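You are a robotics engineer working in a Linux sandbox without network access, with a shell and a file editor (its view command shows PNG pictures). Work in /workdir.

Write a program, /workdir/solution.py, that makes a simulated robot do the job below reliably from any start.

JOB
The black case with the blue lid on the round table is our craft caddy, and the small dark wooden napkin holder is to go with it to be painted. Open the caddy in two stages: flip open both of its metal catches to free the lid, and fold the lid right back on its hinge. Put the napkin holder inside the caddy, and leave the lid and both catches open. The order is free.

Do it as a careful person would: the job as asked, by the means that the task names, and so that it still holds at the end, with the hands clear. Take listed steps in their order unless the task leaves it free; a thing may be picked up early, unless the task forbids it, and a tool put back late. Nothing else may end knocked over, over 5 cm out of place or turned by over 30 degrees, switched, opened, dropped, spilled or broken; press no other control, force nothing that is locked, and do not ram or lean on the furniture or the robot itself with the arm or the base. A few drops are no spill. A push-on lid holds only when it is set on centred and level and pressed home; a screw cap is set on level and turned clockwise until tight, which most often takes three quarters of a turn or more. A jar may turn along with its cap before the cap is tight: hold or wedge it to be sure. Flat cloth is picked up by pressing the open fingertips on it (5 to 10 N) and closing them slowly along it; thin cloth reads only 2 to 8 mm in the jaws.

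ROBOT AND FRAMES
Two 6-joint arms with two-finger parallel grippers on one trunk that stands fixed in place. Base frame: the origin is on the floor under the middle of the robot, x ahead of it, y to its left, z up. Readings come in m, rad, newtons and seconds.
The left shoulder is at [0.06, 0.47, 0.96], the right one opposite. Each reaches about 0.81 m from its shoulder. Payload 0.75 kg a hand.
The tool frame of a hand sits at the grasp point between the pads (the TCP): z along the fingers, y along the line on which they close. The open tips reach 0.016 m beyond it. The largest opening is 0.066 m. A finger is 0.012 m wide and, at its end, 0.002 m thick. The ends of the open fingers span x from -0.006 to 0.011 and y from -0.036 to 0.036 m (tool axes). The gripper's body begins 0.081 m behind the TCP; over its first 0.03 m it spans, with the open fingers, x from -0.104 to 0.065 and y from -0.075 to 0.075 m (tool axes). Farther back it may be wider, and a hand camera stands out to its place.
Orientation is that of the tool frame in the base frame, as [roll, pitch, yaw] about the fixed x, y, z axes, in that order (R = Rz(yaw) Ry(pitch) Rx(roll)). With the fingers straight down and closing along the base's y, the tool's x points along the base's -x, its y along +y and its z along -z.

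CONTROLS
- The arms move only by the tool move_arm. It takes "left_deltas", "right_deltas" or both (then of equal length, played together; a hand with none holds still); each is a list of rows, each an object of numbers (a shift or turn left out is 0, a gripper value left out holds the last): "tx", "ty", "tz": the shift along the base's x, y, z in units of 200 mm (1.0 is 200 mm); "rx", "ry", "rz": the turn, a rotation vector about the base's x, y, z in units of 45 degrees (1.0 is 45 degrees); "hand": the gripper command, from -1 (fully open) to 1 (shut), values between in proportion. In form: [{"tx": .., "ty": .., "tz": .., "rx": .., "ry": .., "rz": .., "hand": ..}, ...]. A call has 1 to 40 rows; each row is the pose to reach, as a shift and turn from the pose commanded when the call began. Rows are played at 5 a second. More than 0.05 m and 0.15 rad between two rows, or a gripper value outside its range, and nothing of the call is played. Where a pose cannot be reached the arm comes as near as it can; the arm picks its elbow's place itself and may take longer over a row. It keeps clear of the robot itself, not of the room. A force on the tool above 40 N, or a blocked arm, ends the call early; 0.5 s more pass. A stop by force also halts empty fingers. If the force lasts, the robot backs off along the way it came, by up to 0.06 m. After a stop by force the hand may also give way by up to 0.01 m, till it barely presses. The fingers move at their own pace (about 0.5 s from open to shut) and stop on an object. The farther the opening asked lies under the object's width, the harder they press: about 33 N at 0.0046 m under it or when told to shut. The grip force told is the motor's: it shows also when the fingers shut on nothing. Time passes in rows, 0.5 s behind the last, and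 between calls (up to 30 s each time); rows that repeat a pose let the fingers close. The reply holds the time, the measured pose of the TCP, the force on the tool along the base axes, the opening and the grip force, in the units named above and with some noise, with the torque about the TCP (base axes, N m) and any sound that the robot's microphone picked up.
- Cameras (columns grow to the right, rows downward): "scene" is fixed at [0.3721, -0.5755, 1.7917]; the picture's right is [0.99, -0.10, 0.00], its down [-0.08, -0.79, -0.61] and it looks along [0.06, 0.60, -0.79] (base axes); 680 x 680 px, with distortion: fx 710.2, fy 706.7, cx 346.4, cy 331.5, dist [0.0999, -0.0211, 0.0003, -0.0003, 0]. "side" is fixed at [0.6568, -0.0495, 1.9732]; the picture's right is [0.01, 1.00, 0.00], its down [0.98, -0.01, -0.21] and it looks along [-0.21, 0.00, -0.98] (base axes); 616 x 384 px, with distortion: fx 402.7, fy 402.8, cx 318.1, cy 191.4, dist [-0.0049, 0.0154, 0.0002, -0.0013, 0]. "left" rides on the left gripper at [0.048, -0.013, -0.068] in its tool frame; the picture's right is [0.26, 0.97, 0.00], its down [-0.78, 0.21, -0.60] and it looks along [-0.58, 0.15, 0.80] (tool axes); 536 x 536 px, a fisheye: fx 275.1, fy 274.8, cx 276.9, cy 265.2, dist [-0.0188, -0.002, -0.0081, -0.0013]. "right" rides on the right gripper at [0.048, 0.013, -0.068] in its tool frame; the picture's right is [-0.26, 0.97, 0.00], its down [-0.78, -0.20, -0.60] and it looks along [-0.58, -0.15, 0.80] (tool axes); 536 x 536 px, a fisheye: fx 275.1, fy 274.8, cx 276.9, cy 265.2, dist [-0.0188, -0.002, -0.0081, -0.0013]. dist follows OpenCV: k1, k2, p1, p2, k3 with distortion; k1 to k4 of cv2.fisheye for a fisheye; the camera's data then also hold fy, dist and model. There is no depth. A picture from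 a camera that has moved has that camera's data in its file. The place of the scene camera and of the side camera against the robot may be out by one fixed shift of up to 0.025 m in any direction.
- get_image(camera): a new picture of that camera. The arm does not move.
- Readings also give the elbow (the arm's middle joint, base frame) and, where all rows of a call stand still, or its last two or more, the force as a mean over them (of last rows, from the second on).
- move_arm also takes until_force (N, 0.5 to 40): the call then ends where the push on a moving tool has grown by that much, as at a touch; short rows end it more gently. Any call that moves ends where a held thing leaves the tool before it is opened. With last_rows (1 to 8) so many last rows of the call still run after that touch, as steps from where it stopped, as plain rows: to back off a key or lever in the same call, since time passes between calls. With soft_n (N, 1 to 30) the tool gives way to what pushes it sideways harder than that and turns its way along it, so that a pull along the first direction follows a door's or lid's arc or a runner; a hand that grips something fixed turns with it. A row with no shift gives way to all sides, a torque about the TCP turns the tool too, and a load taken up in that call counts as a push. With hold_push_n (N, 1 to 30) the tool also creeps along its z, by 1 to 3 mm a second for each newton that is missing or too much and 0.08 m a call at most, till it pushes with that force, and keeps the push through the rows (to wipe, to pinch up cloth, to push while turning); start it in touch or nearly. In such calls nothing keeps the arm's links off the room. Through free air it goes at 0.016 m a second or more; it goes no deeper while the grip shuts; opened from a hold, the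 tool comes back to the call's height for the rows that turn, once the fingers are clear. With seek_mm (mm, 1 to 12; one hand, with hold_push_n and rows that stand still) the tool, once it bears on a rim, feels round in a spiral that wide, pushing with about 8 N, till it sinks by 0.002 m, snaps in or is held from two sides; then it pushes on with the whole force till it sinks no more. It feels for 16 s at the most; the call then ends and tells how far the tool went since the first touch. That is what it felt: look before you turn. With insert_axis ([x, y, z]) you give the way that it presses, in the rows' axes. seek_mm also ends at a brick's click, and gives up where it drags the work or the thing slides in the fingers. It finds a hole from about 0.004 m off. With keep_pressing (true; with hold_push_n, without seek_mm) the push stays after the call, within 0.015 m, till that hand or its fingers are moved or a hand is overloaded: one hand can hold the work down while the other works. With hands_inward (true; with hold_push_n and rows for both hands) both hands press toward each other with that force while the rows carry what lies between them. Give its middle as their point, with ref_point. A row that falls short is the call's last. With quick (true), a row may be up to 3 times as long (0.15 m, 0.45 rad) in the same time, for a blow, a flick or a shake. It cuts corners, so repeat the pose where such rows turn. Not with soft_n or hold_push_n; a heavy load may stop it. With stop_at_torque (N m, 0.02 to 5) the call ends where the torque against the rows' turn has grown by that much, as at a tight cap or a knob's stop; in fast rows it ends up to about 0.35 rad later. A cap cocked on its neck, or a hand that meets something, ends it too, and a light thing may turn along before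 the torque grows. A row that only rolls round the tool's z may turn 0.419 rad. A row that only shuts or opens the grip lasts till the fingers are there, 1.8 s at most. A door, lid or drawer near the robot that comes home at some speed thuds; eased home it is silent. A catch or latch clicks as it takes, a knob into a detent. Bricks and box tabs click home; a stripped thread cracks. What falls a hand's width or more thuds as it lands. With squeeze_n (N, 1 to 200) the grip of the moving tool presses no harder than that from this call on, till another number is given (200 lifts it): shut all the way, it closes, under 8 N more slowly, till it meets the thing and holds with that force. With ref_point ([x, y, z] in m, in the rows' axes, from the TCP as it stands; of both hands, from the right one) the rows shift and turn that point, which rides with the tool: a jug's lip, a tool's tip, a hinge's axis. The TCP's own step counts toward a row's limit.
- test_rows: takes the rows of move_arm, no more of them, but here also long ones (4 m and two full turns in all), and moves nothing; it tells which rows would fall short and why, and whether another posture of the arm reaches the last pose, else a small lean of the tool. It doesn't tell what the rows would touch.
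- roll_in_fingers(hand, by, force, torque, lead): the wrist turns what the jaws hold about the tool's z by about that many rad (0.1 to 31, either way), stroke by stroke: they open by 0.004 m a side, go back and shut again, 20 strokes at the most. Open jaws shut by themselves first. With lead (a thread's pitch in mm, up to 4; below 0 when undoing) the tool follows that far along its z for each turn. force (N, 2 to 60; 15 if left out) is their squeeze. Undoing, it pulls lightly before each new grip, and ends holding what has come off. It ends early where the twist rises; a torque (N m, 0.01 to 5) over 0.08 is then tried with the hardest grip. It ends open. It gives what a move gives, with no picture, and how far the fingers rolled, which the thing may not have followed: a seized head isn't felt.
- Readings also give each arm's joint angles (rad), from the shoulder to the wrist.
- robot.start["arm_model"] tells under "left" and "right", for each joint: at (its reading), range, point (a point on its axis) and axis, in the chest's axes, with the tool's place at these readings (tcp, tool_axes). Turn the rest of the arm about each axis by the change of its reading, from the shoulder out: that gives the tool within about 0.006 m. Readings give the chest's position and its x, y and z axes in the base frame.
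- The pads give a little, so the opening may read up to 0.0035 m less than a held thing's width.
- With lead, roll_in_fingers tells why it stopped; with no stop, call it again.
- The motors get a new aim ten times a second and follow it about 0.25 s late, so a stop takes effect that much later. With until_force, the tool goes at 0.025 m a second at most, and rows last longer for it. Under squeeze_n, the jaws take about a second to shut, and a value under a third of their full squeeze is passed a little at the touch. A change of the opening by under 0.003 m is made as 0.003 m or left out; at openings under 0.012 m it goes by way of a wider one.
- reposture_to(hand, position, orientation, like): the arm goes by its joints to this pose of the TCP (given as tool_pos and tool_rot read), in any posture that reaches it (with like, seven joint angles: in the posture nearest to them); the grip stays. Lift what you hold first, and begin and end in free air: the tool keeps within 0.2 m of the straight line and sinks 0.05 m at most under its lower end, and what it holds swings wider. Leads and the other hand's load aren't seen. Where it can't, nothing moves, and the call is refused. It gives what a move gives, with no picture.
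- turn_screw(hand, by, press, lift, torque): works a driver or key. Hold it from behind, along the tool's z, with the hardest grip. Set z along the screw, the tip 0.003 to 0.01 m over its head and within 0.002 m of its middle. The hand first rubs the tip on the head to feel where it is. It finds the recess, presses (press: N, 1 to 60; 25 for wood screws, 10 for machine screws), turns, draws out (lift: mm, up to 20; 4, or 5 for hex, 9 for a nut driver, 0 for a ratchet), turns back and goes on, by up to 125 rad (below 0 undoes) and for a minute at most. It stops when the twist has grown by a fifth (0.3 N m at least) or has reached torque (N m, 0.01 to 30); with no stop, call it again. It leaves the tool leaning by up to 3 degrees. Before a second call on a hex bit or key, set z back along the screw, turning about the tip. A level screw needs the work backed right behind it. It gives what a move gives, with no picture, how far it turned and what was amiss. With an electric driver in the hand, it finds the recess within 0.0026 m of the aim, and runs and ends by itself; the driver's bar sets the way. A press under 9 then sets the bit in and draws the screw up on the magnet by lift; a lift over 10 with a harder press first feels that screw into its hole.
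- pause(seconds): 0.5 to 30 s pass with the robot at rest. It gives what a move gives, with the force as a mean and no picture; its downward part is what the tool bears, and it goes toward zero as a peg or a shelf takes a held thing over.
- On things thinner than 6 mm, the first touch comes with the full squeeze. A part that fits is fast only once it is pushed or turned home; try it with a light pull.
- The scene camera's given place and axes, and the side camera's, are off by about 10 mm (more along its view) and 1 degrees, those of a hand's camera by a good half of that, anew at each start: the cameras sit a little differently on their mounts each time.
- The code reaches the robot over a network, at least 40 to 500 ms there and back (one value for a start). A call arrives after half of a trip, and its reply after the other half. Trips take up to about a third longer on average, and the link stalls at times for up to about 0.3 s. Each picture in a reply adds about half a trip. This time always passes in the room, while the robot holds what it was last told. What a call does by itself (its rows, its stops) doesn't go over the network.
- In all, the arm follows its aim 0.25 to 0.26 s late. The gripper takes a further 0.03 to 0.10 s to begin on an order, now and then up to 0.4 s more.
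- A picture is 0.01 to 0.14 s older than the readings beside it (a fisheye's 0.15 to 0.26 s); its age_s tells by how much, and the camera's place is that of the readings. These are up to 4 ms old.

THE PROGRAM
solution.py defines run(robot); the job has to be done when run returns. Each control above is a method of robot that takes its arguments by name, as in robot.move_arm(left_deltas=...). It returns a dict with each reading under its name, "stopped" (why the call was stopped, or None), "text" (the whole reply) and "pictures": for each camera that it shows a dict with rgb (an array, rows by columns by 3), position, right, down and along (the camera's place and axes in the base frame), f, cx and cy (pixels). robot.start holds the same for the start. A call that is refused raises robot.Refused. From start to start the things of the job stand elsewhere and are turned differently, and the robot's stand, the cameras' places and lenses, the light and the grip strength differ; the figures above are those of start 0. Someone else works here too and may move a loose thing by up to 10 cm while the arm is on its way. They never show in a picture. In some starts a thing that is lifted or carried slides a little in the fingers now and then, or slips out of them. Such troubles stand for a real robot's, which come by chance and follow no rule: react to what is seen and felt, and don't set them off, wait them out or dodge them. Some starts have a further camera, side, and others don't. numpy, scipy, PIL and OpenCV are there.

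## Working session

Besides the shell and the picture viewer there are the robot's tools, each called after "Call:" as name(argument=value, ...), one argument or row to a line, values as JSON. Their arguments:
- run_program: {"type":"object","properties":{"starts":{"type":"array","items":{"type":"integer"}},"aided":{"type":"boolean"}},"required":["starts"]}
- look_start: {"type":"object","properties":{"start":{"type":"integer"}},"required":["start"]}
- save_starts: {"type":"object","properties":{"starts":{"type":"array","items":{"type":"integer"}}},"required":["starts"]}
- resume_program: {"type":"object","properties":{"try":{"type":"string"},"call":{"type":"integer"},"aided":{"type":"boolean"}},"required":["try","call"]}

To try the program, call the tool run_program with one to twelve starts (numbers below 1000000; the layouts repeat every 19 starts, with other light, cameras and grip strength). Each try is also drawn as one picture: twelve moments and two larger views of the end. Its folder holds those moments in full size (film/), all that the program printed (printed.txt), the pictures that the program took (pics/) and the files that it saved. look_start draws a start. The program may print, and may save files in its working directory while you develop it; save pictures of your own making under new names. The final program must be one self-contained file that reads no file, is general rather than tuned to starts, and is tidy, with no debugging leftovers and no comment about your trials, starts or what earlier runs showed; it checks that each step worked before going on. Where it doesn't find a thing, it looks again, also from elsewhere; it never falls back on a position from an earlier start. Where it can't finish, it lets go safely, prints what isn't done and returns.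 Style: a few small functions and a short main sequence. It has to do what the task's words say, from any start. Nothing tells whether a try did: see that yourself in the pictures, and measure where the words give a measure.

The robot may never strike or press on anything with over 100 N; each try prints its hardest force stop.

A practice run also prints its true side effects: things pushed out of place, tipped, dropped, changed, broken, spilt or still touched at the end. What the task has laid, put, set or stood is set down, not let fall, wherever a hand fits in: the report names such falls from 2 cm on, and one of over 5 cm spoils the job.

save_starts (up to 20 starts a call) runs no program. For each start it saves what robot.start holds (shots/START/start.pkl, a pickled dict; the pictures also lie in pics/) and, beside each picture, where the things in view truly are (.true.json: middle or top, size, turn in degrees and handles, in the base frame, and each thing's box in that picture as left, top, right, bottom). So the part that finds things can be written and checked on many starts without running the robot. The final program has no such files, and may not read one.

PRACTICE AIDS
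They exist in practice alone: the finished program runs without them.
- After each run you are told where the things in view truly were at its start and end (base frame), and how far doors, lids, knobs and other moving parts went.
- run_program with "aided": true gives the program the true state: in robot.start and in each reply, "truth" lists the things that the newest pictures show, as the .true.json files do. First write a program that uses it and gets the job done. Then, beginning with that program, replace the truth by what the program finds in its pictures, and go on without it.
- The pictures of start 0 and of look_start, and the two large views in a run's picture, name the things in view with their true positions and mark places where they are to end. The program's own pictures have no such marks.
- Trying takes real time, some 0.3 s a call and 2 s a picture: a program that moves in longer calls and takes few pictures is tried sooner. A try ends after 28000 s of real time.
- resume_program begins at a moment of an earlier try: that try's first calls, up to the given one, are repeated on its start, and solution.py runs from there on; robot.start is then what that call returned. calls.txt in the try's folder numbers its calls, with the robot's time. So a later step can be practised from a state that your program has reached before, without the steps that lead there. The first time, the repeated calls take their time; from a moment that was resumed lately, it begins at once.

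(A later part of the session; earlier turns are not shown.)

```bash
cd /workdir && wc -l src/*.py && cat src/1_geometry.py src/2_models.py
```

```text
   85 src/1_geometry.py
  295 src/2_models.py
  459 src/3_planning.py
  191 src/4_arm.py
  540 src/5_job.py
 1570 total
"""Open the craft caddy (both catches, then the lid) and stand the napkin holder in it.

Poses are 4x4 matrices, lengths metres, angles degrees. The caddy's frame has its origin on the
table under its middle, u along its length, v from the catches to the hinge and z up.
"""
import copy
from collections import namedtuple
from contextlib import suppress
from functools import partial
from itertools import islice, product

import cv2
import numpy as np
from numpy.lib.stride_tricks import sliding_window_view
from numpy.linalg import inv, norm
from scipy.ndimage import gaussian_filter, label, map_coordinates
from scipy.sparse.csgraph import dijkstra
from scipy.spatial import ConvexHull
from scipy.spatial.distance import cdist
from scipy.spatial.transform import Rotation

U, V, UP = np.eye(3)
TABLE, TABLE_MIDDLE, TABLE_RADIUS = 0.83, (0.95, -0.05), 0.68


class Setback(Exception):
    """A step did not go as it should."""


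# ---------------------------------------------------------------- geometry

def shift(p):
    """Translation(s) by p."""
    p = np.asarray(p, float)
    T = np.tile(np.eye(4), p.shape[:-1] + (1, 1))
    T[..., :3, 3] = p
    return T


def spin(axis, degrees, point=(0, 0, 0)):
    """Rotation(s) about the unit axis through point."""
    a = np.radians(degrees)[..., None, None]
    K = np.zeros((4, 4))
    K[:3, :3] = np.cross(np.eye(3), axis)
    return shift(point) @ (np.eye(4) + np.sin(a) * K + (1 - np.cos(a)) * K @ K) @ shift(-np.asarray(point))


def pose(p, rotation):
    T = shift(p)
    T[..., :3, :3] = rotation.as_matrix()
    return T


def apply(T, points):
    return np.asarray(points) @ np.swapaxes(T[..., :3, :3], -1, -2) + (T[:3, 3] if T.ndim == 2 else T[..., None, :3, 3])


def rotvec(T):
    return Rotation.from_matrix(T[:3, :3]).as_rotvec()


def spread(*deviations):
    return np.diag(np.square(deviations))


def apart(A, B):
    """Distance and angle between two poses."""
    return np.array([norm((A - B)[:3, 3]), np.degrees(norm(rotvec(A @ inv(B))))])


def grid(*axes):
    return np.array(list(product(*axes)), float)


def level(T):
    """The upright pose on the table that is nearest to T."""
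    return shift([T[0, 3], T[1, 3], TABLE]) @ spin(UP, np.degrees(np.arctan2(T[1, 0], T[0, 0])))


def between(A, B, step, turn):
    """Poses after A up to B, at most step and turn (rad) apart."""
    d, w = (B - A)[:3, 3], rotvec(B @ inv(A))
    n = int(np.ceil(max(1, norm(d) / step, norm(w) / turn)))
    t = np.arange(1, n + 1)[:, None] / n
    return list(pose(A[:3, 3] + t * d, Rotation.from_rotvec(t * w) * Rotation.from_matrix(A[:3, :3])))


# ---------------------------------------------------------------- shapes

BACKGROUND, DARK, METAL, BLUE, IGNORED = range(5)


class Solid:
    """A convex body of one kind of surface. It is looked at from the origin."""

    def __init__(self, points, kind):
        hull = ConvexHull(points)
        self.points, self.kind, self.faces = points, kind, hull.equations
        self.planes = np.unique(hull.equations.round(7), axis=0)
        self.edges = np.array([(i, j, *np.delete(hull.simplices[i], k)) for i, row in enumerate(hull.neighbors)
                               for k, j in enumerate(row) if i < j and norm(self.faces[i] - self.faces[j]) > 1e-6])

    def outline(self, gap, creases):
        """Points gap (rad) apart on the silhouette, and on the creases within it if wanted; and their outward normals."""
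        one, other = (self.faces[self.edges[:, :2], 3] > 0).T
        edges = self.edges[one | other if creases else one ^ other]
        a, b = self.points[edges[:, 2]], self.points[edges[:, 3]]
        normals = np.cross(a, b)
        size = norm(normals, axis=1)
        normals *= (np.sign(-normals @ self.points.mean(0)) / size)[:, None]
        count = np.maximum(1, np.round(size / norm(a, axis=1) / norm(b, axis=1) / gap)).astype(int)
        i = np.repeat(np.arange(len(count)), count)
        t = (np.arange(len(i)) - (np.cumsum(count) - count)[i] + 0.5) / count[i]
        return a[i] + t[:, None] * (b - a)[i], normals[i]

    def depth(self, rays):
        slope = rays @ self.planes[:, :3].T + 1e-13
        t = -self.planes[:, 3] / slope
        near, far = np.where(slope < 0, t, 0).max(1), np.where(slope >= 0, t, np.inf).min(1)
        return np.where(near < far, near, np.inf)


def placed(T, solids, kind=None):
    moved = [copy.copy(s) for s in solids]
    for s in moved:
        s.points, s.faces, s.planes = apply(T, s.points), s.faces @ inv(T), s.planes @ inv(T)
        s.kind = s.kind if kind is None else kind
    return moved


def rounded(a, b, z, r=0.0135):
    return np.array([(i * (a - r + r * np.cos(t)), j * (b - r + r * np.sin(t)), z)
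                     for i, j, t in grid((-1, 1), (-1, 1), np.linspace(0, np.pi / 2, 4))])


HINGE, PIVOT = np.array([0, 0.106, 0.124]), np.array([0, -0.112, 0.104])
FREE, FREED = 10.0, 22.0
FLOOR, RIM, LID_TOP, HOOK_EDGE = 0.004, 0.123, 0.179, -0.0846
CATCHES, CATCH_OPEN, LID_OPEN = (-0.112, 0.112), 95.0, 105.0

BODY = [Solid(np.vstack([rounded(0.1933, 0.0971, 0), rounded(0.1995, 0.1037, RIM)]), DARK)] + [
    Solid(grid((u - 0.024, u + 0.024), (-0.111, -0.1), (0.092, 0.138)), IGNORED) for u in CATCHES]
LID = [Solid(np.vstack([rounded(0.2, 0.104, 0.124)] + [
           rounded(0.1836 + 0.0146 * np.cos(t), 0.0875 + 0.0146 * np.cos(t), 0.1645 + 0.0146 * np.sin(t))
           for t in np.linspace(0.1, np.pi / 2, 4)]), BLUE),
       Solid(grid((-0.034, 0.034), (-0.1102, -0.1), (0.127, 0.133)), BLUE),
       Solid(grid((-0.068, 0.068), (-0.0103, 0.0103), (0.188, 0.1946)), METAL)] + [
    Solid(np.vstack([grid([s * 0.068], (-0.0103, 0.0103), (0.188, 0.1946)),
                     grid((s * 0.076, s * 0.084), (-0.0103, 0.0103), [LID_TOP])]), METAL) for s in (-1, 1)]
CATCH = [Solid(grid((-0.0163, 0.0163), (-0.116, -0.112), (0.102, 0.1844)), METAL),
         Solid(grid((-0.0163, 0.0163), (-0.116, HOOK_EDGE), (0.1814, 0.1844)), METAL),
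         Solid(grid((-0.0103, 0.0103), (-0.131, -0.116), (0.17, 0.176)), METAL)]
HOLDER = [Solid(grid((-0.05, 0.05), (s * 0.018, s * 0.025), (0.0002, 0.075)), DARK) for s in (-1, 1)] + [
    Solid(grid((-0.0498, 0.0498), (-0.0248, 0.0248), (0, 0.008)), DARK)]
HOLDER_BOUNDS = (-0.05, -0.025, 0), (0.05, 0.025, 0.075)
HOLDER_POINTS, HOLDER_MIDDLE = grid(*map(np.linspace, *HOLDER_BOUNDS, (5, 3, 4))), 0.0375 * UP
RESTS = [shift(height * UP) @ spin(axis, angle) @ shift(-HOLDER_MIDDLE)
         for axis, angle, height in ((V, 0, 0.0375), (V, 90, 0.05), (V, 180, 0.0375), (U, 90, 0.025))]
FINGER = [Solid(np.vstack([grid((-0.0006, 0.0093), (0, 0.002), [0.0153]),
                           grid((-0.0175, 0.02), (0.0044, 0.022), [-0.035])]), DARK),
          Solid(grid((-0.024, 0.03), (0.004, 0.04), (-0.085, -0.031)), IGNORED)]


def lid_turn(angle):
    return spin(U, -np.asarray(angle, float), HINGE)


def catch_turn(u, angle):
    return shift(u * U) @ spin(U, float(angle), PIVOT)


def caddy_shape(catches, lid):
    return BODY + placed(lid_turn(lid), LID) + [s for u, a in catches.items() for s in placed(catch_turn(u, a), CATCH)]


def finger_shape(width):
    one = placed(shift(width / 2 * V), FINGER)
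    return one + placed(np.diag([1.0, -1, 1, 1]), one)


# ---------------------------------------------------------------- vision

class Picture:
    """A camera picture, the camera's pose, and solids (in the camera's frame) that hide part of the view."""

    def __init__(self, data):
        self.lens, self.cover = data, []
        self.pose = pose(data["position"], Rotation.from_matrix(np.column_stack([data[k] for k in ("right", "down", "along")])))
        rgb = np.asarray(data["rgb"], np.float32)
        self.channels = {"blue": rgb[..., 2] - rgb[..., 0], "dark": -60 * np.log(rgb.max(-1) + 12),
                         "tint": gaussian_filter(np.log(rgb + 12) @ [90, 0, 90j], 1)}

    def pixels(self, points):
        """Rows and columns of points given in the camera's frame."""
        lens, k = self.lens, self.lens["dist"]
        x, y, z = np.moveaxis(points, -1, 0)
        if lens["model"] == "fisheye":
            r = np.hypot(x, y) + 1e-12
            t = np.arctan2(r, z)
            s = np.where(t < 1.07, t * np.polyval([*k[::-1], 1], t * t), 9) / r
            a, b = x * s, y * s
        else:
            x, y = x / z, y / z
            r = np.minimum(x * x + y * y, 1.5)
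            s = 1 + r * (k[0] + r * (k[1] + r * k[4]))
            a, b = x * s + 2 * k[2] * x * y + k[3] * (r + 2 * x * x), y * s + k[2] * (r + 2 * y * y) + 2 * k[3] * x * y
        return [lens["fy"] * b + lens["cy"], lens["f"] * a + lens["cx"]]

    def sample(self, channel, points, blur=0):
        return map_coordinates(gaussian_filter(self.channels[channel], blur), self.pixels(points), order=1, cval=np.nan)

    def see(self, channel, points, blur=0):
        return self.sample(channel, apply(inv(self.pose), points), blur)

    def cast(self, solids, rays):
        """Which solid each ray meets first (-1: none), and its kind."""
        solids = solids + self.cover
        depths = np.array([s.depth(rays) for s in solids])
        first = np.where(np.isfinite(depths.min(0)), depths.argmin(0), -1)
        return first, np.array([s.kind for s in solids] + [BACKGROUND])[first]

    def shows(self, points):
        """Which of the points are in the picture and not hidden."""
        return np.isfinite(self.see("blue", points)) & (self.cast([], apply(inv(self.pose), points))[0] < 0)

    def edges(self, channel, solids, gap):
        """Visible edge points, normals one pixel long, and a function that turns steps across them into contrast.

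        For the tint, any step on any edge counts; else only steps of the right sign, on outlines."""
        f = self.lens["f"]
        lines = [s.outline(gap / f, channel == "tint") for s in solids]
        points, normals = (np.vstack(part) for part in zip(*lines))
        owner = np.repeat(np.arange(len(lines)), [len(line[0]) for line in lines])
        normals *= norm(points, axis=1)[:, None] / f
        first, kinds = self.cast(solids, np.vstack([points + k * normals for k in (-2.5, -0.3, 0.3, 3)]))
        deep, inner, outer, beyond = kinds.reshape(4, -1)
        keep = (first.reshape(4, -1)[1] == owner) & (deep == inner) & (outer == beyond) & np.isfinite(self.sample("blue", points))
        if channel == "tint":
            keep &= np.maximum(inner, outer) < IGNORED
            return points[keep], normals[keep], np.abs
        keep &= (inner != outer) & (np.maximum(inner, outer) == BLUE) | (inner == DARK) & (outer == BACKGROUND)
        return points[keep], normals[keep], partial(np.multiply, np.sign(inner - outer)[keep])

    def search(self, channel, shape, T, moves, width):
        """T after that one of the moves which lays the shape's edges on the most contrast."""
        to_camera = inv(self.pose)
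        points, normals, contrast = self.edges(channel, placed(to_camera @ T, shape), 10)
        inner, outer = (self.sample(channel, apply(to_camera @ moves @ self.pose, points + k * normals), width / 2)
                        for k in (-width, width))
        return moves[np.nan_to_num(np.clip(contrast(inner - outer), -40, 40)).sum(1).argmax()] @ T

    def offsets(self, channel, solids, reach):
        """Edge points, their normals, how many pixels off the picture has each edge, and whether it has one."""
        points, normals, contrast = self.edges(channel, solids, 4)
        across = self.sample(channel, points + np.multiply.outer(np.arange(-reach - 3, reach + 4), normals))
        step = np.nan_to_num(contrast(sliding_window_view(across, 7, 0) @ [0.2, 0.4, 0.4, 0, -0.4, -0.4, -0.2])).T
        peak = (np.minimum(step, 60 + 0.2 * step) * (1 - 0.5 * np.linspace(-1, 1, 2 * reach + 1)**2)).argmax(1)
        j = np.clip(peak, 1, 2 * reach - 1)
        a, b, c = (step[np.arange(len(j)), j + k] for k in (-1, 0, 1))
        return points, normals, j - reach + np.clip((a - c) / (2 * np.minimum(a + c - 2 * b, -1e-6)), -1, 1), (b > 14) & (peak == j)

    def fit(self, channel, shape, T, slack, centre=None, reaches=(20, 14, 9, 6, 4, 3), shifted=(0, 0, 0)):
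        """Lay the shape's edges on the picture's. Returns the pose, and the share of its visible edges that were found.

        slack is the covariance of its turn and shift, in the frame centre; shifted is how much of that T has used."""
        centre = T if centre is None else centre
        frame, prior, total = inv(centre) @ self.pose, inv(slack), np.r_[np.zeros(3), shifted]
        for reach in reaches:
            points, normals, off, found = self.offsets(channel, placed(inv(self.pose) @ T, shape), reach)
            n = normals @ frame[:3, :3].T / (normals**2).sum(1)[:, None]
            J, off, x = np.hstack([np.cross(apply(frame, points), n), n])[found], off[found], np.zeros(6)
            for scale in np.maximum(0.7, 0.7 * reach * 0.6 ** np.arange(8)):
                weight = 0.2 / scale**2 / (1 + ((off - J @ x) / scale)**2)**2
                x = np.linalg.solve(J.T @ (weight[:, None] * J) + prior, J.T @ (weight * off) - prior @ total)
            total += x
            T = centre @ pose(x[3:], Rotation.from_rotvec(x[:3])) @ inv(centre) @ T
        return T, (np.abs(off - J @ x) < 1.3).sum() / (len(points) + 12)

    def likeliest(self, T, shapes, points):
        """Index of the shape that best tells which of the points (in T's frame) look blue."""
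        T = inv(self.pose) @ T
        rays = apply(T, points)
        blue = self.sample("blue", rays)
        kinds = np.array([self.cast(placed(T, shape), rays)[1] for shape in shapes])
        vote = np.nan_to_num(np.clip(blue / np.nanpercentile(np.r_[blue, [60]], 90) - 0.45, -0.3, 0.3))
        return ((kinds == BLUE) @ vote).argmax()


ON_TABLE = spread(1e-4, 1e-4, 0.2, 0.05, 0.05, 1e-4)
SEEN_FROM_HAND = spread(0.04, 0.04, 0.2, 0.03, 0.03, 0.01)


def slides(reach, step, turns=(0,), centre=(0, 0, 0)):
    """Moves over the table."""
    g = grid(*[np.arange(-reach, reach + 1e-6, step)] * 2, turns)
    return shift(g * [1, 1, 0]) @ spin(UP, g[:, 2], centre)


def find_caddy(picture):
    """Pose and match of the shut caddy, from the largest blue oblong at the height of its lid."""
    cells = grid(np.arange(0.1, 1.1, 0.008), np.arange(-0.7, 0.7, 0.008), [TABLE + 0.17]).reshape(125, -1, 3)
    blue = np.nan_to_num(np.clip(picture.see("blue", cells), 0, 40)).astype(np.float32)
    around = grid(range(-32, 33), range(-32, 33), [0]) * 0.008
    guesses = []
    for yaw in range(0, 180, 5):
        inside = (np.abs(apply(spin(UP, -yaw), around)) < (0.2, 0.104, 1)).all(1)
        score = cv2.filter2D(blue, -1, (inside / inside.sum()).reshape(65, 65), borderType=cv2.BORDER_CONSTANT)
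        guesses.append((score.max(), yaw, cells.reshape(-1, 3)[score.argmax()]))
    _, yaw, middle = max(guesses, key=lambda g: g[0])
    shape, fits = caddy_shape(dict.fromkeys(CATCHES, 0), 0), []
    for T in level(shift(middle)) @ spin(UP, [yaw, yaw + 180]):
        T = picture.search("blue", shape, T, slides(0.04, 0.008, (-8, -4, 0, 4, 8), middle), 6)
        fits.append(picture.fit("blue", shape, T, spread(0.02, 0.02, 0.1, 0.03, 0.03, 0.02)))
    return max(fits, key=lambda f: f[1])


def dark_shapes(picture, caddy):
    """Rough poses of dark shapes of the holder's size with brighter table round them, the likeliest first; and how dark."""
    spots = grid(np.arange(0.3, 0.9, 0.008), np.arange(-0.6, 0.62, 0.008), [TABLE])
    spots = spots[(np.abs(apply(inv(caddy), spots)) > (0.21, 0.115, 1)).any(1)]
    table = np.nanpercentile(picture.see("dark", spots), 35)
    spots = spots[picture.see("dark", spots + 0.02 * UP, 1) > table + 30]
    poses = (shift(spots)[:, None] @ spin(UP, np.arange(0, 180, 15))).reshape(-1, 4, 4)
    inner = grid(np.linspace(-0.042, 0.042, 4), (-0.02, 0.02), (0.008, 0.038, 0.066))
    outer = np.vstack([grid(np.linspace(-0.05, 0.05, 4), (-0.036, 0.036), (0, 0.08)), grid((-0.061, 0.061), (-0.02, 0.02), (0, 0.08))])
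    inside, outside = (np.clip(np.nan_to_num(picture.see("dark", apply(poses, p), 1) - table, nan=30), 15, 55) for p in (inner, outer))
    order = np.argsort(outside.mean(1) - 2 * inside.mean(1))
    while len(order):
        yield poses[order[0]], np.mean(inside[order[0]] > 30)
        order = order[norm((poses[order] - poses[order[0]])[:, :3, 3], axis=1) > 0.012]


def find_standing(picture, caddy, slack):
    """Pose and match of the likeliest napkin holder that stands on the table."""
    fits = [(None, 0)]
    for guess, darkness in islice(dark_shapes(picture, caddy), 6):
        T, match = picture.fit("dark", HOLDER, guess, slack, reaches=(8, 6, 4, 3))
        fits.append((T, match * darkness))
    return max(fits, key=lambda f: f[1])


def best_fit(picture, shape, guesses, slack):
    """Pose and match of the holder's shape, from the best of the guesses and from slides of that along its plates."""
    def best_of(poses):
        return max((picture.fit("tint", shape, T, slack, reaches=(10, 7, 5, 3)) for T in poses), key=lambda f: f[1])

    steps = np.arange(-0.03, 0.031, 0.003)
    return best_of(best_of(guesses)[0] @ shift([*np.outer(steps, U), *np.outer(steps, UP)]))


def find_nearby(picture, shape, T, rise):
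    """Pose and match of the holder's shape, expected near T and at most rise above or below it."""
    moves = shift(grid(*[np.arange(-r, r + 1e-6, 0.003) for r in (0.036, 0.036, rise)]))
    guesses = [picture.search("tint", shape, spin(UP, turn, T[:3, 3]) @ T, moves, 4) for turn in range(-8, 9, 4)]
    return best_fit(picture, shape, guesses, spread(*[0.04] * 3, *[0.01] * 3))


def find_lying(picture, point):
    """Pose and match of the holder, resting on any of its sides near that point of the ground."""
    guesses = [picture.search("tint", HOLDER, shift(point) @ spin(UP, turn) @ rest, slides(0.08, 0.004), 3)
               for rest in RESTS for turn in range(0, 360, 12)]
    T, match = best_fit(picture, HOLDER, guesses, spread(0.03, 0.03, 0.15, 0.01, 0.01, 0.008))
    return T, match * min(1, 2 * picture.shows(apply(T, HOLDER_POINTS)).mean())


def find_in_hand(picture, tool, T):
    """Pose and match of the holder in the fingers, which may have slid and swung since it was at T."""
    steps = np.arange(-0.018, 0.019, 0.003)
    moves = tool @ shift(grid(steps, [0], steps)) @ inv(tool)
    guesses = [picture.search("tint", HOLDER, tool @ spin(V, angle, TIP) @ shift(out * UP) @ inv(tool) @ T, moves, 5)
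               for angle, out in product(range(-56, 57, 8), (-0.01, 0.012))]
    return best_fit(picture, HOLDER, guesses, spread(0.01, 0.2, 0.01, 0.012, 0.001, 0.012))


def find_clutter(picture):
    """Middles of small blue things, such as reels, that stand free on the table."""
    cells = grid(np.linspace(0.36, 0.8, 111), np.arange(-0.66, 0.5, 0.004), [TABLE + 0.02]).reshape(111, -1, 3)
    labels, count = label(picture.see("blue", cells) > 40)
    blobs = [cells[labels == k + 1] for k in range(count)]
    return [blob.mean(0) for blob in blobs if 8 < len(blob) < 200 and picture.shows(blob).all()]
```

```bash
cd /workdir && cat src/3_planning.py
```

```text
# ---------------------------------------------------------------- kinematics and clearance

SHOULDER = {"left": np.array([0.06, 0.47, 0.96]), "right": np.array([0.06, -0.47, 0.96])}
OTHER = {"left": "right", "right": "left"}
UPPER_ARM, FOREARM, WRIST = 0.3058, 0.3, 0.2
PARKED = np.array([0, -19, 62, 0, 104, 0.0])
DOWN = spin(V, 180.0)
WIDE = 0.066
IMPOSSIBLE, HANDOVER = np.inf, 4
ROUND_THE_INSIDE = [(-1, 1, -1, -0.095), (-1, 1, 0.095, 1), (-1, -0.191, -1, 1), (0.191, 1, -1, 1)]

Plan = namedtuple("Plan", "cost side path")


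def joints(side, T):
    """Joint angles that put the tool at T, and the distance from shoulder to wrist."""
    w = T[..., :3, 3] - WRIST * T[..., :3, 2] - SHOULDER[side]
    stretch = norm(w, axis=-1)
    d = np.clip(stretch, 0.05, UPPER_ARM + FOREARM - 1e-4)
    waist = np.degrees(np.arctan2(w[..., 1], w[..., 0]))
    lift = np.degrees(np.arccos(w[..., 2] / stretch) - np.arccos((UPPER_ARM**2 + d**2 - FOREARM**2) / (2 * UPPER_ARM * d)))
    elbow = np.degrees(np.arccos((d**2 - UPPER_ARM**2 - FOREARM**2) / (2 * UPPER_ARM * FOREARM)))
    M = spin(V, -lift - elbow) @ spin(UP, -waist) @ T
    wrist = np.degrees([np.arctan2(M[..., 1, 2], M[..., 0, 2]), np.arccos(np.clip(M[..., 2, 2], -1, 1)),
                        np.arctan2(M[..., 2, 1], -M[..., 2, 0])])
    return np.stack([waist, lift, elbow, *wrist], -1), stretch


def links(side, q):
    """Poses of elbow and tool at the joint angles q."""
    q = np.moveaxis(q, -1, 0)
    elbow = shift(SHOULDER[side]) @ spin(UP, q[0]) @ spin(V, q[1]) @ shift(UPPER_ARM * UP) @ spin(V, q[2])
    return elbow, elbow @ shift(FOREARM * UP) @ spin(UP, q[3]) @ spin(V, q[4]) @ spin(UP, q[5]) @ shift(WRIST * UP)


def ridges(width, depths):
    """Points on the outer edges of the fingers, so far behind their ends."""
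    return np.array([(x, s * (width / 2 + 0.002 + 0.4 * d), 0.0155 - d) for d in depths for s in (-1, 1)
                     for x in (-0.0006 - 0.33 * d, 0.0093 + 0.22 * d)])


def hand_points(width, free_depth):
    """Points that outline the hand, leaving out the fingers' last free_depth."""
    half = max(0.06, width / 2 + 0.042)
    return np.vstack([ridges(width, np.linspace(free_depth, 0.07, 4)),
                      grid(np.linspace(-0.04, 0.035, 4), np.linspace(-half, half, 6), [-0.111, -0.091, -0.072]),
                      grid([-0.104, -0.075], [-0.023, 0.023], [-0.13, -0.105, -0.081]),
                      grid([0.065], [-0.03, 0, 0.03], [-0.085, -0.06])])


def distance(points, blocks):
    """Distance from points (..., n, 3) to the nearest of the blocks, each a pose and two corners."""
    nearest = np.inf
    for T, low, high in blocks:
        p = apply(inv(T), points)
        x, y, z = np.moveaxis(np.maximum(low - p, p - high), -1, 0)
        outside = np.sqrt(np.maximum(x, 0)**2 + np.maximum(y, 0)**2 + np.maximum(z, 0)**2)
        nearest = np.minimum(nearest, outside + np.minimum(np.maximum(np.maximum(x, y), z), 0))
    return nearest


def excess(x, easy, limit):
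    """A cost that grows from 0 at easy to 1 at the limit, and steeply over the little that is possible beyond."""
    e = np.maximum((x - easy) / (limit - easy), 0)
    return np.where(e > 1.12, IMPOSSIBLE, e**2 + 60 * np.maximum(e - 1, 0))


def strain(side, paths):
    """How near each path (..., poses, 4, 4) comes to the limits of the arm."""
    q, stretch = joints(side, paths)
    jump = np.abs(np.diff(q, axis=-2, prepend=q[..., :1, :])).max(-1)
    terms = [3 * excess(stretch, 0.53, 0.593), excess(stretch, 0.26, 0.19), excess(q[..., 1], 68, 79),
             excess(q[..., 4], 35, 14), excess(q[..., 4], 105, 120), excess(jump, 50, 100),
             excess(np.abs(q[..., 3]), 120, 165), excess(np.abs(q[..., 5]), 120, 165)]
    return sum(t.max(-1) for t in terms)


def arm_gap(side, paths, blocks):
    """Clearance of forearm and wrist at each pose."""
    elbow, _ = links(side, joints(side, paths)[0])
    spine = [apply(elbow, np.outer(np.linspace(0, FOREARM, 7), UP)), apply(paths, np.outer([-0.17, -0.14], UP))]
    return distance(np.concatenate(spine, -2), blocks).min(-1) - 0.04


def room(side, paths, blocks, hand, margin=0.025):
    """Clearance at each pose, in margins; the nearer the fingertips, the less of it is needed."""
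    wanted = np.clip(0.2 * np.abs(hand[:, 2] - 0.0155), 0.005, margin)
    return np.minimum((distance(apply(paths, hand), blocks) / wanted).min(-1), arm_gap(side, paths, blocks) / margin)


def costs(side, paths, blocks, width, preference=0.0):
    """The cost of each path; clearance is only worked out for paths within reach."""
    cost = strain(side, paths) + preference
    good = cost < IMPOSSIBLE
    if good.any():
        cost[good] += 3 * excess(room(side, paths[good], blocks, hand_points(width, 0.025)).min(-1), 1, 0.25)
    return cost


def best(paths, blocks, width, preference, sides=tuple(SHOULDER)):
    found = {side: costs(side, paths, blocks, width, preference) for side in sides}
    return min((Plan(c.min(), side, paths[c.argmin()]) for side, c in found.items()), key=lambda p: p.cost)


def feasible(plan, what):
    if plan.cost == IMPOSSIBLE:
        raise Setback(f"{what} is out of reach")
    return plan


class Scene:
    """Where the things stand. For planning, caddy and lid may hold one value for each pose of a path."""

    def __init__(self):
        self.caddy = self.holder = None
        self.catches, self.lid, self.clutter = dict.fromkeys(CATCHES, 0.0), 0.0, []

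    def but(self, **changes):
        other = copy.copy(self)
        vars(other).update(changes)
        return other

    def but_catch(self, u):
        return self.but(catches={k: a for k, a in self.catches.items() if k != u})

    def shape(self):
        """The caddy as it should look. A half open lid stands at no exact angle, so it only counts as hiding things."""
        body, *rest = caddy_shape(self.catches, self.lid)
        return [body] + placed(np.eye(4), rest, None if self.lid in (0, LID_OPEN) else IGNORED)

    def in_caddy(self, point):
        return self.lid == LID_OPEN and (np.abs(apply(inv(self.caddy), point)) < (0.2, 0.104, RIM)).all()

    def catch_block(self, u):
        return self.caddy @ catch_turn(u, self.catches[u]), (-0.02, -0.13, 0.1), (0.02, HOOK_EDGE, 0.188)

    def loose_blocks(self):
        holder = [] if self.holder is None else [(self.holder, *HOLDER_BOUNDS)]
        return holder + [(shift(p), (-0.02, -0.02, -0.02), (0.02, 0.02, 0.025)) for p in self.clutter]

    def blocks(self, height=0.04, hollow=False):
        """What the arms keep clear of: the table up to that height, the trunk, the wall and the things."""
        blocks = self.loose_blocks() + [(np.eye(4), *corners) for corners in [
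            ((-9, -9, -9), (9, 9, TABLE + (0.2 if self.caddy is None else height))),
            ((-9, -9, -9), (0.21, 9, 0.9)), ((0.2, 0.62, -9), (9, 9, 9))]]
        if self.caddy is not None:
            top = self.caddy @ lid_turn(self.lid)
            blocks += [(top, (-0.2, -0.102, 0.124), (0.2, 0.104, LID_TOP)), (top, (-0.08, -0.01, LID_TOP), (0.08, 0.01, 0.195))]
            blocks += [(self.caddy, (a, c, 0), (b, d, RIM)) for a, b, c, d in (ROUND_THE_INSIDE if hollow else [(-0.2, 0.2, -0.104, 0.106)])]
            blocks += map(self.catch_block, self.catches)
        return blocks


def reachable(side, poses):
    return list(joints(side, poses[strain(side, poses[:, None]) < IMPOSSIBLE])[0])


def detours(side, T):
    """Joint angles near T that are drawn back, sideways or up."""
    q = joints(side, T)[0]
    home = (SHOULDER[side] - T[:3, 3]) * [1, 1, 0]
    home /= norm(home)
    ways = np.array([UP, home, -T[:3, 2], 0.7 * (home + UP), np.cross(UP, home), np.cross(home, UP)])
    drawn = [q + k * (PARKED - q) * [0, 1, 1, 0, wrist, 0] for k, wrist in ((0.5, 0), (1, 0), (1, 1))]
    return reachable(side, shift(np.vstack([0.07 * ways, 0.16 * ways])) @ T) + drawn


def stations(side, start, goal):
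    """Joint angles on, over and beside the straight way."""
    t = np.linspace(0, 1, 5)[:, None]
    across = (goal - start)[:3, 3]
    line = pose(start[:3, 3] + t * across, Rotation.from_rotvec(t * rotvec(goal @ inv(start))) * Rotation.from_matrix(start[:3, :3]))
    return reachable(side, (shift(grid((-0.16, -0.08, 0), [0], (0, 0.06, 0.14, 0.3)))[:, None] @ line).reshape(-1, 4, 4))


def from_edge(T):
    return TABLE_RADIUS - norm(T[..., :2, 3] - TABLE_MIDDLE, axis=-1)


def hazard(holder):
    """How bad it would be if the holder fell from there."""
    return 8 * (holder[..., 2, 3] - TABLE) + 60 * np.clip(0.1 - from_edge(holder), 0, 0.1) + 3 * (1 - holder[..., 2, 2])


def route(side, start, goal, blocks, opening, load=None):
    """A short way by the joints from start to goal, well clear of the blocks; with a load, low over the table."""
    def gap(poses):
        return np.minimum(distance(apply(poses, hand), blocks).min(-1), arm_gap(side, poses, blocks))

    hand, margin, ends = hand_points(opening, 0), 0.06, np.array([start, goal])
    if load is not None:
        hand, margin = np.vstack([hand, apply(load, HOLDER_POINTS)]), 0.045
    nodes = np.array([*joints(side, ends)[0], *detours(side, start), *detours(side, goal), *stations(side, start, goal)])
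    legs = links(side, np.linspace(nodes[:, None], nodes, 13, axis=2))[1]
    length = 0.02 + norm(np.diff(legs[..., :3, 3], axis=2), axis=-1).sum(2) + 0.001 * np.abs(nodes[:, None] - nodes).max(2)
    from_ends = norm(legs[..., None, :3, 3] - ends[:, :3, 3], axis=-1)
    wanted = np.minimum(margin, (gap(ends) + 5 * margin * from_ends).min(-1))
    cramped = np.maximum(wanted[:, 0, 0] - gap(legs[:, 0, 0]), 0)
    lack, checked = np.maximum(cramped[:, None], cramped), np.zeros(length.shape, bool)
    length *= 1 if load is None else (1 + hazard(legs @ load).mean(2)) / 3
    while True:
        before = dijkstra(length * (1 + 15 * lack) + 1500 * lack**2, indices=1, return_predecessors=True)[1]
        chain = [0]
        while chain[-1] != 1:
            chain.append(before[chain[-1]])
        used = chain[1:], chain[:-1]
        if checked[used].all():
            return np.concatenate(legs[used[::-1]][:, 1:])
        lack[used], checked[used] = np.maximum(wanted[used] - gap(legs[used]), 0).max(1), True


# ---------------------------------------------------------------- the manoeuvres, in the caddy's frame

TIP = np.array([0.0045, 0, 0.0155])
CLOSED_TIP = ridges(0, np.linspace(0, 0.03, 31))


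def release_path(u, skew, lean, roll):
    """Above the catch, then shut fingertips on the lid right behind its hook, the outer one tilted up."""
    R = spin(UP, skew) @ spin(U, -11.0) @ spin(V, lean) @ DOWN @ spin(UP, roll)
    points = apply(R, CLOSED_TIP)
    low = points[:, 2].min()
    beside_hook = points[points[:, 2] < low + 0.005]
    x, y, _ = beside_hook[beside_hook[:, 1].argmin()]
    on_lid = shift([u - x - 0.01 * np.sin(np.radians(skew)), HOOK_EDGE + 0.0045 - y, LID_TOP - low]) @ R
    return shift([(0, -0.03, 0.025) - 0.06 * R[:3, 2], (0, 0, 0.011), (0, 0, 0)]) @ on_lid


def fold_path(u, lean, outward, roll):
    """Two strokes: against the hook to open it half way, then down the inside of its plate."""
    R = spin(U, outward) @ spin(V, lean) @ DOWN @ spin(UP, roll)
    corners = apply(R, CLOSED_TIP[:4])
    tip = corners.mean(0) * [1, 1, 0] + corners.min(0) * UP
    way = [(-0.091, 0.197), (-0.091, 0.183), (-0.112, 0.175), (-0.135, 0.172), (-0.155, 0.162), (-0.15, 0.195),
           (-0.122, 0.195), (-0.124, 0.175), (-0.126, 0.16), (-0.145, 0.143), (-0.16, 0.122), (-0.164, 0.088), (-0.155, 0.17)]
    way = np.array([(u, v, z) for v, z in way]) - tip
    above = way[0] + (0, -0.035, 0.01) - 0.06 * R[:3, 2]
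    return shift([above, *way, above]) @ R


LIP_ANGLES = np.array([0, 0, 0, 0, 8, 18, 30, 42, 54, 66, 78, 86.0])


def lip_path(u, yaw, swing, pitch, roll):
    """Shut fingertips under the lid's lip, pressed lightly into its corner while the lid swings up."""
    t = np.minimum(LIP_ANGLES / 70, 1)
    R = spin(UP, yaw + t * swing) @ spin(U, 90 - pitch - 8 * t) @ DOWN @ spin(UP, roll + 90)
    lid = lid_turn(LIP_ANGLES)
    points = apply(inv(lid) @ R, CLOSED_TIP) - inv(lid)[:, None, :3, 3]
    front = points[..., 1].max(1)
    top = np.where(points[..., 1] > front[:, None] - 0.006, points[..., 2], -1).max(1)
    inward = np.interp(LIP_ANGLES, [0, 42, 54, 78], [0.002, 0.008, 0.014, 0.035])
    where = np.column_stack([u - points[:, :4, 0].mean(1), -0.104 + inward - front, 0.127 - top])
    where[:3] += [(0, -0.05, 0.04), (0, -0.022, -0.012), (0, 0, -0.012)]
    R[:, :3, 3] = apply(lid, where[:, None])[:, 0]
    return R


def handle_grip(u, lean, rock, roll, back):
    """Fingers across the carrying handle, or so far back from there."""
    return (shift([u, 0, 0.1913]) @ spin(U, rock) @ spin(V, lean) @ DOWN @ spin(UP, roll)
            @ shift(np.multiply.outer(0.011 - back, UP) - TIP))


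HANDLE_ANGLES = np.array([0, 0, 0, 10, 25, 40, 55, 70, 86, 96, LID_OPEN, LID_OPEN])


def handle_path(u, lean, lean_end, lead, roll):
    """The lid swung by its handle to past its balance; from there on the hand only draws back."""
    rock = np.interp(HANDLE_ANGLES, [0, 40, 86, LID_OPEN], [-lead, -0.75 * lead, -0.75 * lead, 22 - 0.75 * lead])
    back = np.array([0.085, 0.04, 0, 0, 0, 0, 0, 0, 0, 0.006, 0.014, 0.05])
    return lid_turn(HANDLE_ANGLES) @ handle_grip(u, np.interp(HANDLE_ANGLES, [0, 86], [lean, lean_end]), rock, roll, back)


def push_path(angles, u, lean, outward, roll):
    """Shut fingertips against the inside of the lid's front edge while it stands at those angles."""
    tips = apply(lid_turn(angles), [(u, -0.08, 0.115)])[:, 0]
    tips[[0, -1], 2] += 0.05
    return shift(tips) @ spin(U, outward) @ spin(V, lean) @ DOWN @ spin(UP, roll) @ shift(-TIP)


def plan_release(scene, u):
    options = grid(range(-30, 31, 10), range(-32, 33, 8), (0, 180))
    paths = scene.caddy @ np.array([release_path(u, *o) for o in options])
    camera_under = np.maximum(-paths[:, 0, 2, 0], 0)
    return best(paths, scene.but_catch(u).blocks(), 0.02, ((options[:, :2] / (20, 35))**2).sum(1) + 3 * camera_under)


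def plan_fold(scene, u):
    options = grid(range(-54, 55, 6), (-6, 0, 8, 16, 24), (0, 90, 180, 270))
    paths = scene.caddy @ np.array([fold_path(u, *o) for o in options])
    return best(paths, scene.but_catch(u).blocks(), 0, ((options[:, :2] / (50, 30))**2).sum(1) + options[:, 2] % 180 / 180)


def plan_lip(scene, sides):
    options = grid((-0.014, 0, 0.014), range(-40, 41, 10), (-30, 0, 30), (8, 16), (0, 90, 180, 270))
    paths = scene.caddy @ np.array([lip_path(*o) for o in options])
    blocks = scene.but(lid=np.where(LIP_ANGLES > 50, LID_OPEN, LIP_ANGLES)).blocks()
    return best(paths, blocks, 0, ((options[:, :4] / (0.02, 35, 50, 14))**2).sum(1), sides)


def plan_handle(scene, sides):
    options = grid((-0.035, 0, 0.035), range(-48, 49, 8), range(-48, 49, 8), (0, 12), (0, 180))
    u, lean, lean_end, lead = options[:, :4].T
    sensible = (np.abs(lean - lean_end) <= 24) & (u * lean >= 0)
    preference = (u / 0.06)**2 + (lean / 60)**2 + ((lean - lean_end) / 40)**2 + (lead / 25)**2
    paths = scene.caddy @ np.array([handle_path(*o) for o in options[sensible]])
    return best(paths, scene.but(lid=HANDLE_ANGLES).blocks(), 0.03, preference[sensible], sides)


def plan_push(scene, sides):
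    angles = np.array([scene.lid - 15, scene.lid - 15, scene.lid, 80, 90, 100, 100])
    options = grid((-0.14, -0.06, 0, 0.06, 0.14), range(-60, 61, 15), range(-30, 91, 15), (0, 90, 180, 270))
    paths = scene.caddy @ np.array([push_path(angles, *o) for o in options])
    blocks = scene.but(lid=np.maximum(angles + 4, scene.lid)).blocks()
    return best(paths, blocks, 0, ((options[:, :3] / (0.2, 60, 90))**2).sum(1), sides)


def plan_slide(scene, target):
    """Down on the handle, across to where the caddy is to stand, and up again."""
    options = grid((-0.04, 0, 0.04), range(-48, 49, 8), range(-24, 25, 8), (0, 180))
    grips = np.array([handle_grip(*o, np.array([0.085, 0.04, 0, 0, 0.06])) for o in options])
    stands = np.array([scene.caddy] * 3 + [target] * 2)
    return best(stands @ grips, scene.but(caddy=stands).blocks(), 0.03, ((options[:, :3] / (0.06, 60, 20))**2).sum(1))


def crowding(scene, target):
    """The cost of the caddy coming near the table's edge, the robot's trunk or other things on its way to the target."""
    way = np.array(between(scene.caddy, target, 0.03, 0.1))
    swept = apply(way, grid(np.linspace(-0.197, 0.197, 21), np.linspace(-0.1, 0.1, 11), [0.02])).reshape(-1, 3)
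    catch_ends = np.vstack([apply(way @ catch_turn(u, a), CATCH[-1].points) for u, a in scene.catches.items()])
    body_gap, catch_gap = (np.min(distance(points, scene.loose_blocks())) for points in (swept, catch_ends))
    return (excess(from_edge(target), 0.14, 0.08) + excess(swept[:, 0].min(), 0.27, 0.22)
            + 3 * excess(body_gap, 0.07, 0.015) + 8 * excess(catch_gap, 0.05, -0.025))


def plan_view(scene, side, eye, point):
    """A pose from which the hand camera looks down on the point, if possible with nothing in between."""
    far, around, tilt, roll = grid((0.24, 0.32, 0.42), range(0, 360, 20), (10, 25, 40, 55), range(-90, 91, 45)).T
    cameras = (shift(point) @ spin(UP, around) @ spin(V, tilt) @ shift(np.outer(far, UP)) @ DOWN
               @ spin(UP, roll + 90) @ spin(U, -12.0))
    sight = np.linspace(cameras[:, :3, 3], point + 0.02 * UP, 30, axis=1)
    hidden = distance(sight, scene.but(holder=None).blocks(0, hollow=scene.in_caddy(point))).min(1) < 0
    return best((cameras @ eye)[:, None], scene.blocks(), WIDE, (far / 0.3)**2 + (tilt / 45)**2 + 5 * hidden, [side])


# ---------------------------------------------------------------- the napkin holder's way, in its own frame

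PIVOTS = (0, 12, 24, 36, 48)
AJAR = 0.04


def plate_grip(lean, plate, roll):
    """Fingers on one plate of the holder, leaning along it."""
    x, z = (0.02, 0.038) if abs(lean) < 90 else (0.03, 0.054)
    return shift([-x * np.clip(lean / 30, -1, 1), 0.0215 * plate, z]) @ spin(V, -lean) @ DOWN @ spin(UP, roll) @ shift(-TIP)


GRIPS = np.array([plate_grip(*g) for g in grid([*range(-75, 76, 15), -135, -120, 120, 135], (-1, 1), (0, 180))])


def pick_path(holder, grip):
    """A look from above, and three poses going in on the plate. A plate that lies flat is taken at a slant."""
    tool = holder @ grip
    axis, slant = np.cross(UP, tool[:3, 2]) + 1e-9, np.degrees(np.arccos(np.clip(-tool[2, 2], -1, 1)))
    look, tool = spin(axis / norm(axis), [slant / 2, 28 * (abs(holder[2, 1]) > 0.7)], tool[:3, 3]) @ tool
    return np.array([look @ shift(-0.105 * UP), *tool @ shift(np.outer((-0.06, -0.016, 0), UP))])


def plan_lift(scene, side, tool, load):
    """Off the table; and aside first, if the holder stands close to something or under a catch."""
    aside = grid(*[np.linspace(-0.06, 0.06, 7)] * 2, [0])
    paths = shift(aside[:, None] * [[0.4], [1], [1]] + np.outer((0.003, 0.006, 0.03), UP)) @ tool
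    lack = np.maximum(0.045 - distance(apply(paths @ load, HOLDER_POINTS), scene.blocks(-1)).min(2), 0)
    dislike = 100 * lack.sum(1) + 20 * norm(aside, axis=1) + 50 * np.maximum(0.08 - from_edge(paths[:, 1] @ load), 0)
    return best(paths, scene.blocks(-1), 0.007, dislike, [side])


def toil(side, A, B):
    """The cost of carrying something from tool poses A to B."""
    return (np.abs(joints(side, A)[0] - joints(side, B)[0]).max(-1) / 120)**2


def plan_place(scene, side, grip, pivots=(0,)):
    """The way down to the caddy's floor for a holder gripped so. The floor may turn it in the fingers by one of the pivots."""
    spots = grid(np.linspace(-0.125, 0.125, 11), (-0.04, -0.02, 0, 0.02, 0.04), [FLOOR], range(0, 360, 15))
    stands, ahead, plans = shift(spots[:, :3]) @ spin(UP, spots[:, 3]), np.copysign(1, grip[0, 2]), []
    for pivot in pivots:
        outline = grid((-0.05, 0.05 + 0.0013 * pivot), (-0.025, 0.025), [0]) * ahead
        gap = ((0.19, 0.094) - np.abs(apply(stands, outline))[..., :2]).min((1, 2))
        paths = (scene.caddy @ shift(np.outer((0.15 + 0.001 * pivot, 0.075, 0), UP)) @ stands[gap > 0.02, None]
                 @ spin(V, ahead * pivot, apply(grip, TIP)) @ grip)
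        plans.append(best(paths, scene.blocks(0, hollow=True), 0.03, excess(gap[gap > 0.02], 0.045, 0.02) + pivot / 8, [side]))
    return min(plans, key=lambda p: p.cost)


def free_places(scene, ys, heights, near):
    """Clear upright poses of the holder on or over the table, and how little each is liked."""
    spots = grid(np.arange(0.35, 0.56, 0.04), ys, TABLE + np.array(heights), range(0, 360, 30))
    stands = shift(spots[:, :3]) @ spin(UP, spots[:, 3])
    dislike = (excess(distance(apply(stands, HOLDER_POINTS), scene.blocks(-1)).min(1), 0.06, 0.035)
               + excess(from_edge(stands), 0.18, 0.06)
               + 12 * (spots[:, 2] - TABLE - heights[0]) + (norm(spots[:, :2] - near[:2, 3], axis=1) / 0.25)**2)
    return stands[dislike < IMPOSSIBLE], dislike[dislike < IMPOSSIBLE]


def plan_put_back(scene, side, grip, near):
    stands, dislike = free_places(scene, np.arange(-0.48, 0.41, 0.04), [0], near)
    return best(shift(np.outer((0.07, 0.05, 0), UP)) @ stands[:, None] @ grip, scene.blocks(0), 0.03, dislike, [side])


def pair_costs(grips):
    """How near two hands come to each other, for each of these grips of one and each grip of the other."""
    hand = hand_points(0.03, 0)
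    gaps = np.array([[cdist(a, b).min() for b in apply(GRIPS, hand)] for a in apply(grips, hand)])
    return np.where(grips[:, :3, 2] @ GRIPS[:, :3, 2].T > 0.2, IMPOSSIBLE, 4 * excess(gaps, 0.055, 0.024))


def meeting_costs(side, stands, blocks, grips, ends):
    """The cost of each grip at each meeting place, and of the way between there and that grip's end pose."""
    return np.array([costs(side, stands[:, None] @ grip @ shift([-0.08 * UP, 0 * UP]), blocks, AJAR, toil(side, stands @ grip, end))
                     for grip, end in zip(grips, ends)])


def plan_delivery(scene, side, holder, grips, pivots=(0,)):
    """For each of that hand's grips: the cost of getting the holder from that pose into the open caddy,
    and the other hand's grip and the meeting place if it has to change hands."""
    scene, plans = scene.but(lid=LID_OPEN, holder=None), []
    for grip in grips:
        cost, _, path = plan_place(scene, side, grip, pivots)
        plans.append((cost + toil(side, holder @ grip, path[0]), None, None))
    if min(p[0] for p in plans) < HANDOVER:
        return plans
    pairs = pair_costs(grips)
    places = {j: p for j in np.flatnonzero(pairs.min(0) < IMPOSSIBLE) if (p := plan_place(scene, OTHER[side], GRIPS[j])).cost < IMPOSSIBLE}
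    if places:
        takes = list(places)
        stands, dislike = free_places(scene, np.arange(-0.18, 0.25, 0.06), (0.06, 0.17, 0.26), scene.caddy)
        take = meeting_costs(OTHER[side], stands, scene.blocks(0), GRIPS[takes], [p.path[0] for p in places.values()])
        take += [[p.cost] for p in places.values()]
        for i, give in enumerate(meeting_costs(side, stands, scene.blocks(0), grips, holder @ grips)):
            total = HANDOVER + dislike + give + take + pairs[i, takes, None]
            j, k = np.unravel_index(total.argmin(), total.shape)
            plans[i] = min(plans[i], (total[j, k], GRIPS[takes[j]], stands[k]), key=lambda p: p[0])
    return plans


def plan_pick(scene, sides):
    """The cost, hand and grip that serve best for the holder's whole way."""
    plans, paths = [(IMPOSSIBLE, None, None)], np.array([pick_path(scene.holder, grip) for grip in GRIPS])
    for side in sides:
        cost = costs(side, paths, scene.but(holder=None).blocks(0), AJAR, 1.5 * (1 + paths[:, 3, 2, 2]))
        grips, cost = GRIPS[cost < IMPOSSIBLE], cost[cost < IMPOSSIBLE]
        if len(grips):
            cost += [p[0] for p in plan_delivery(scene, side, scene.holder, grips)]
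            plans.append((cost.min(), side, grips[cost.argmin()]))
    return min(plans, key=lambda p: p[0])
```

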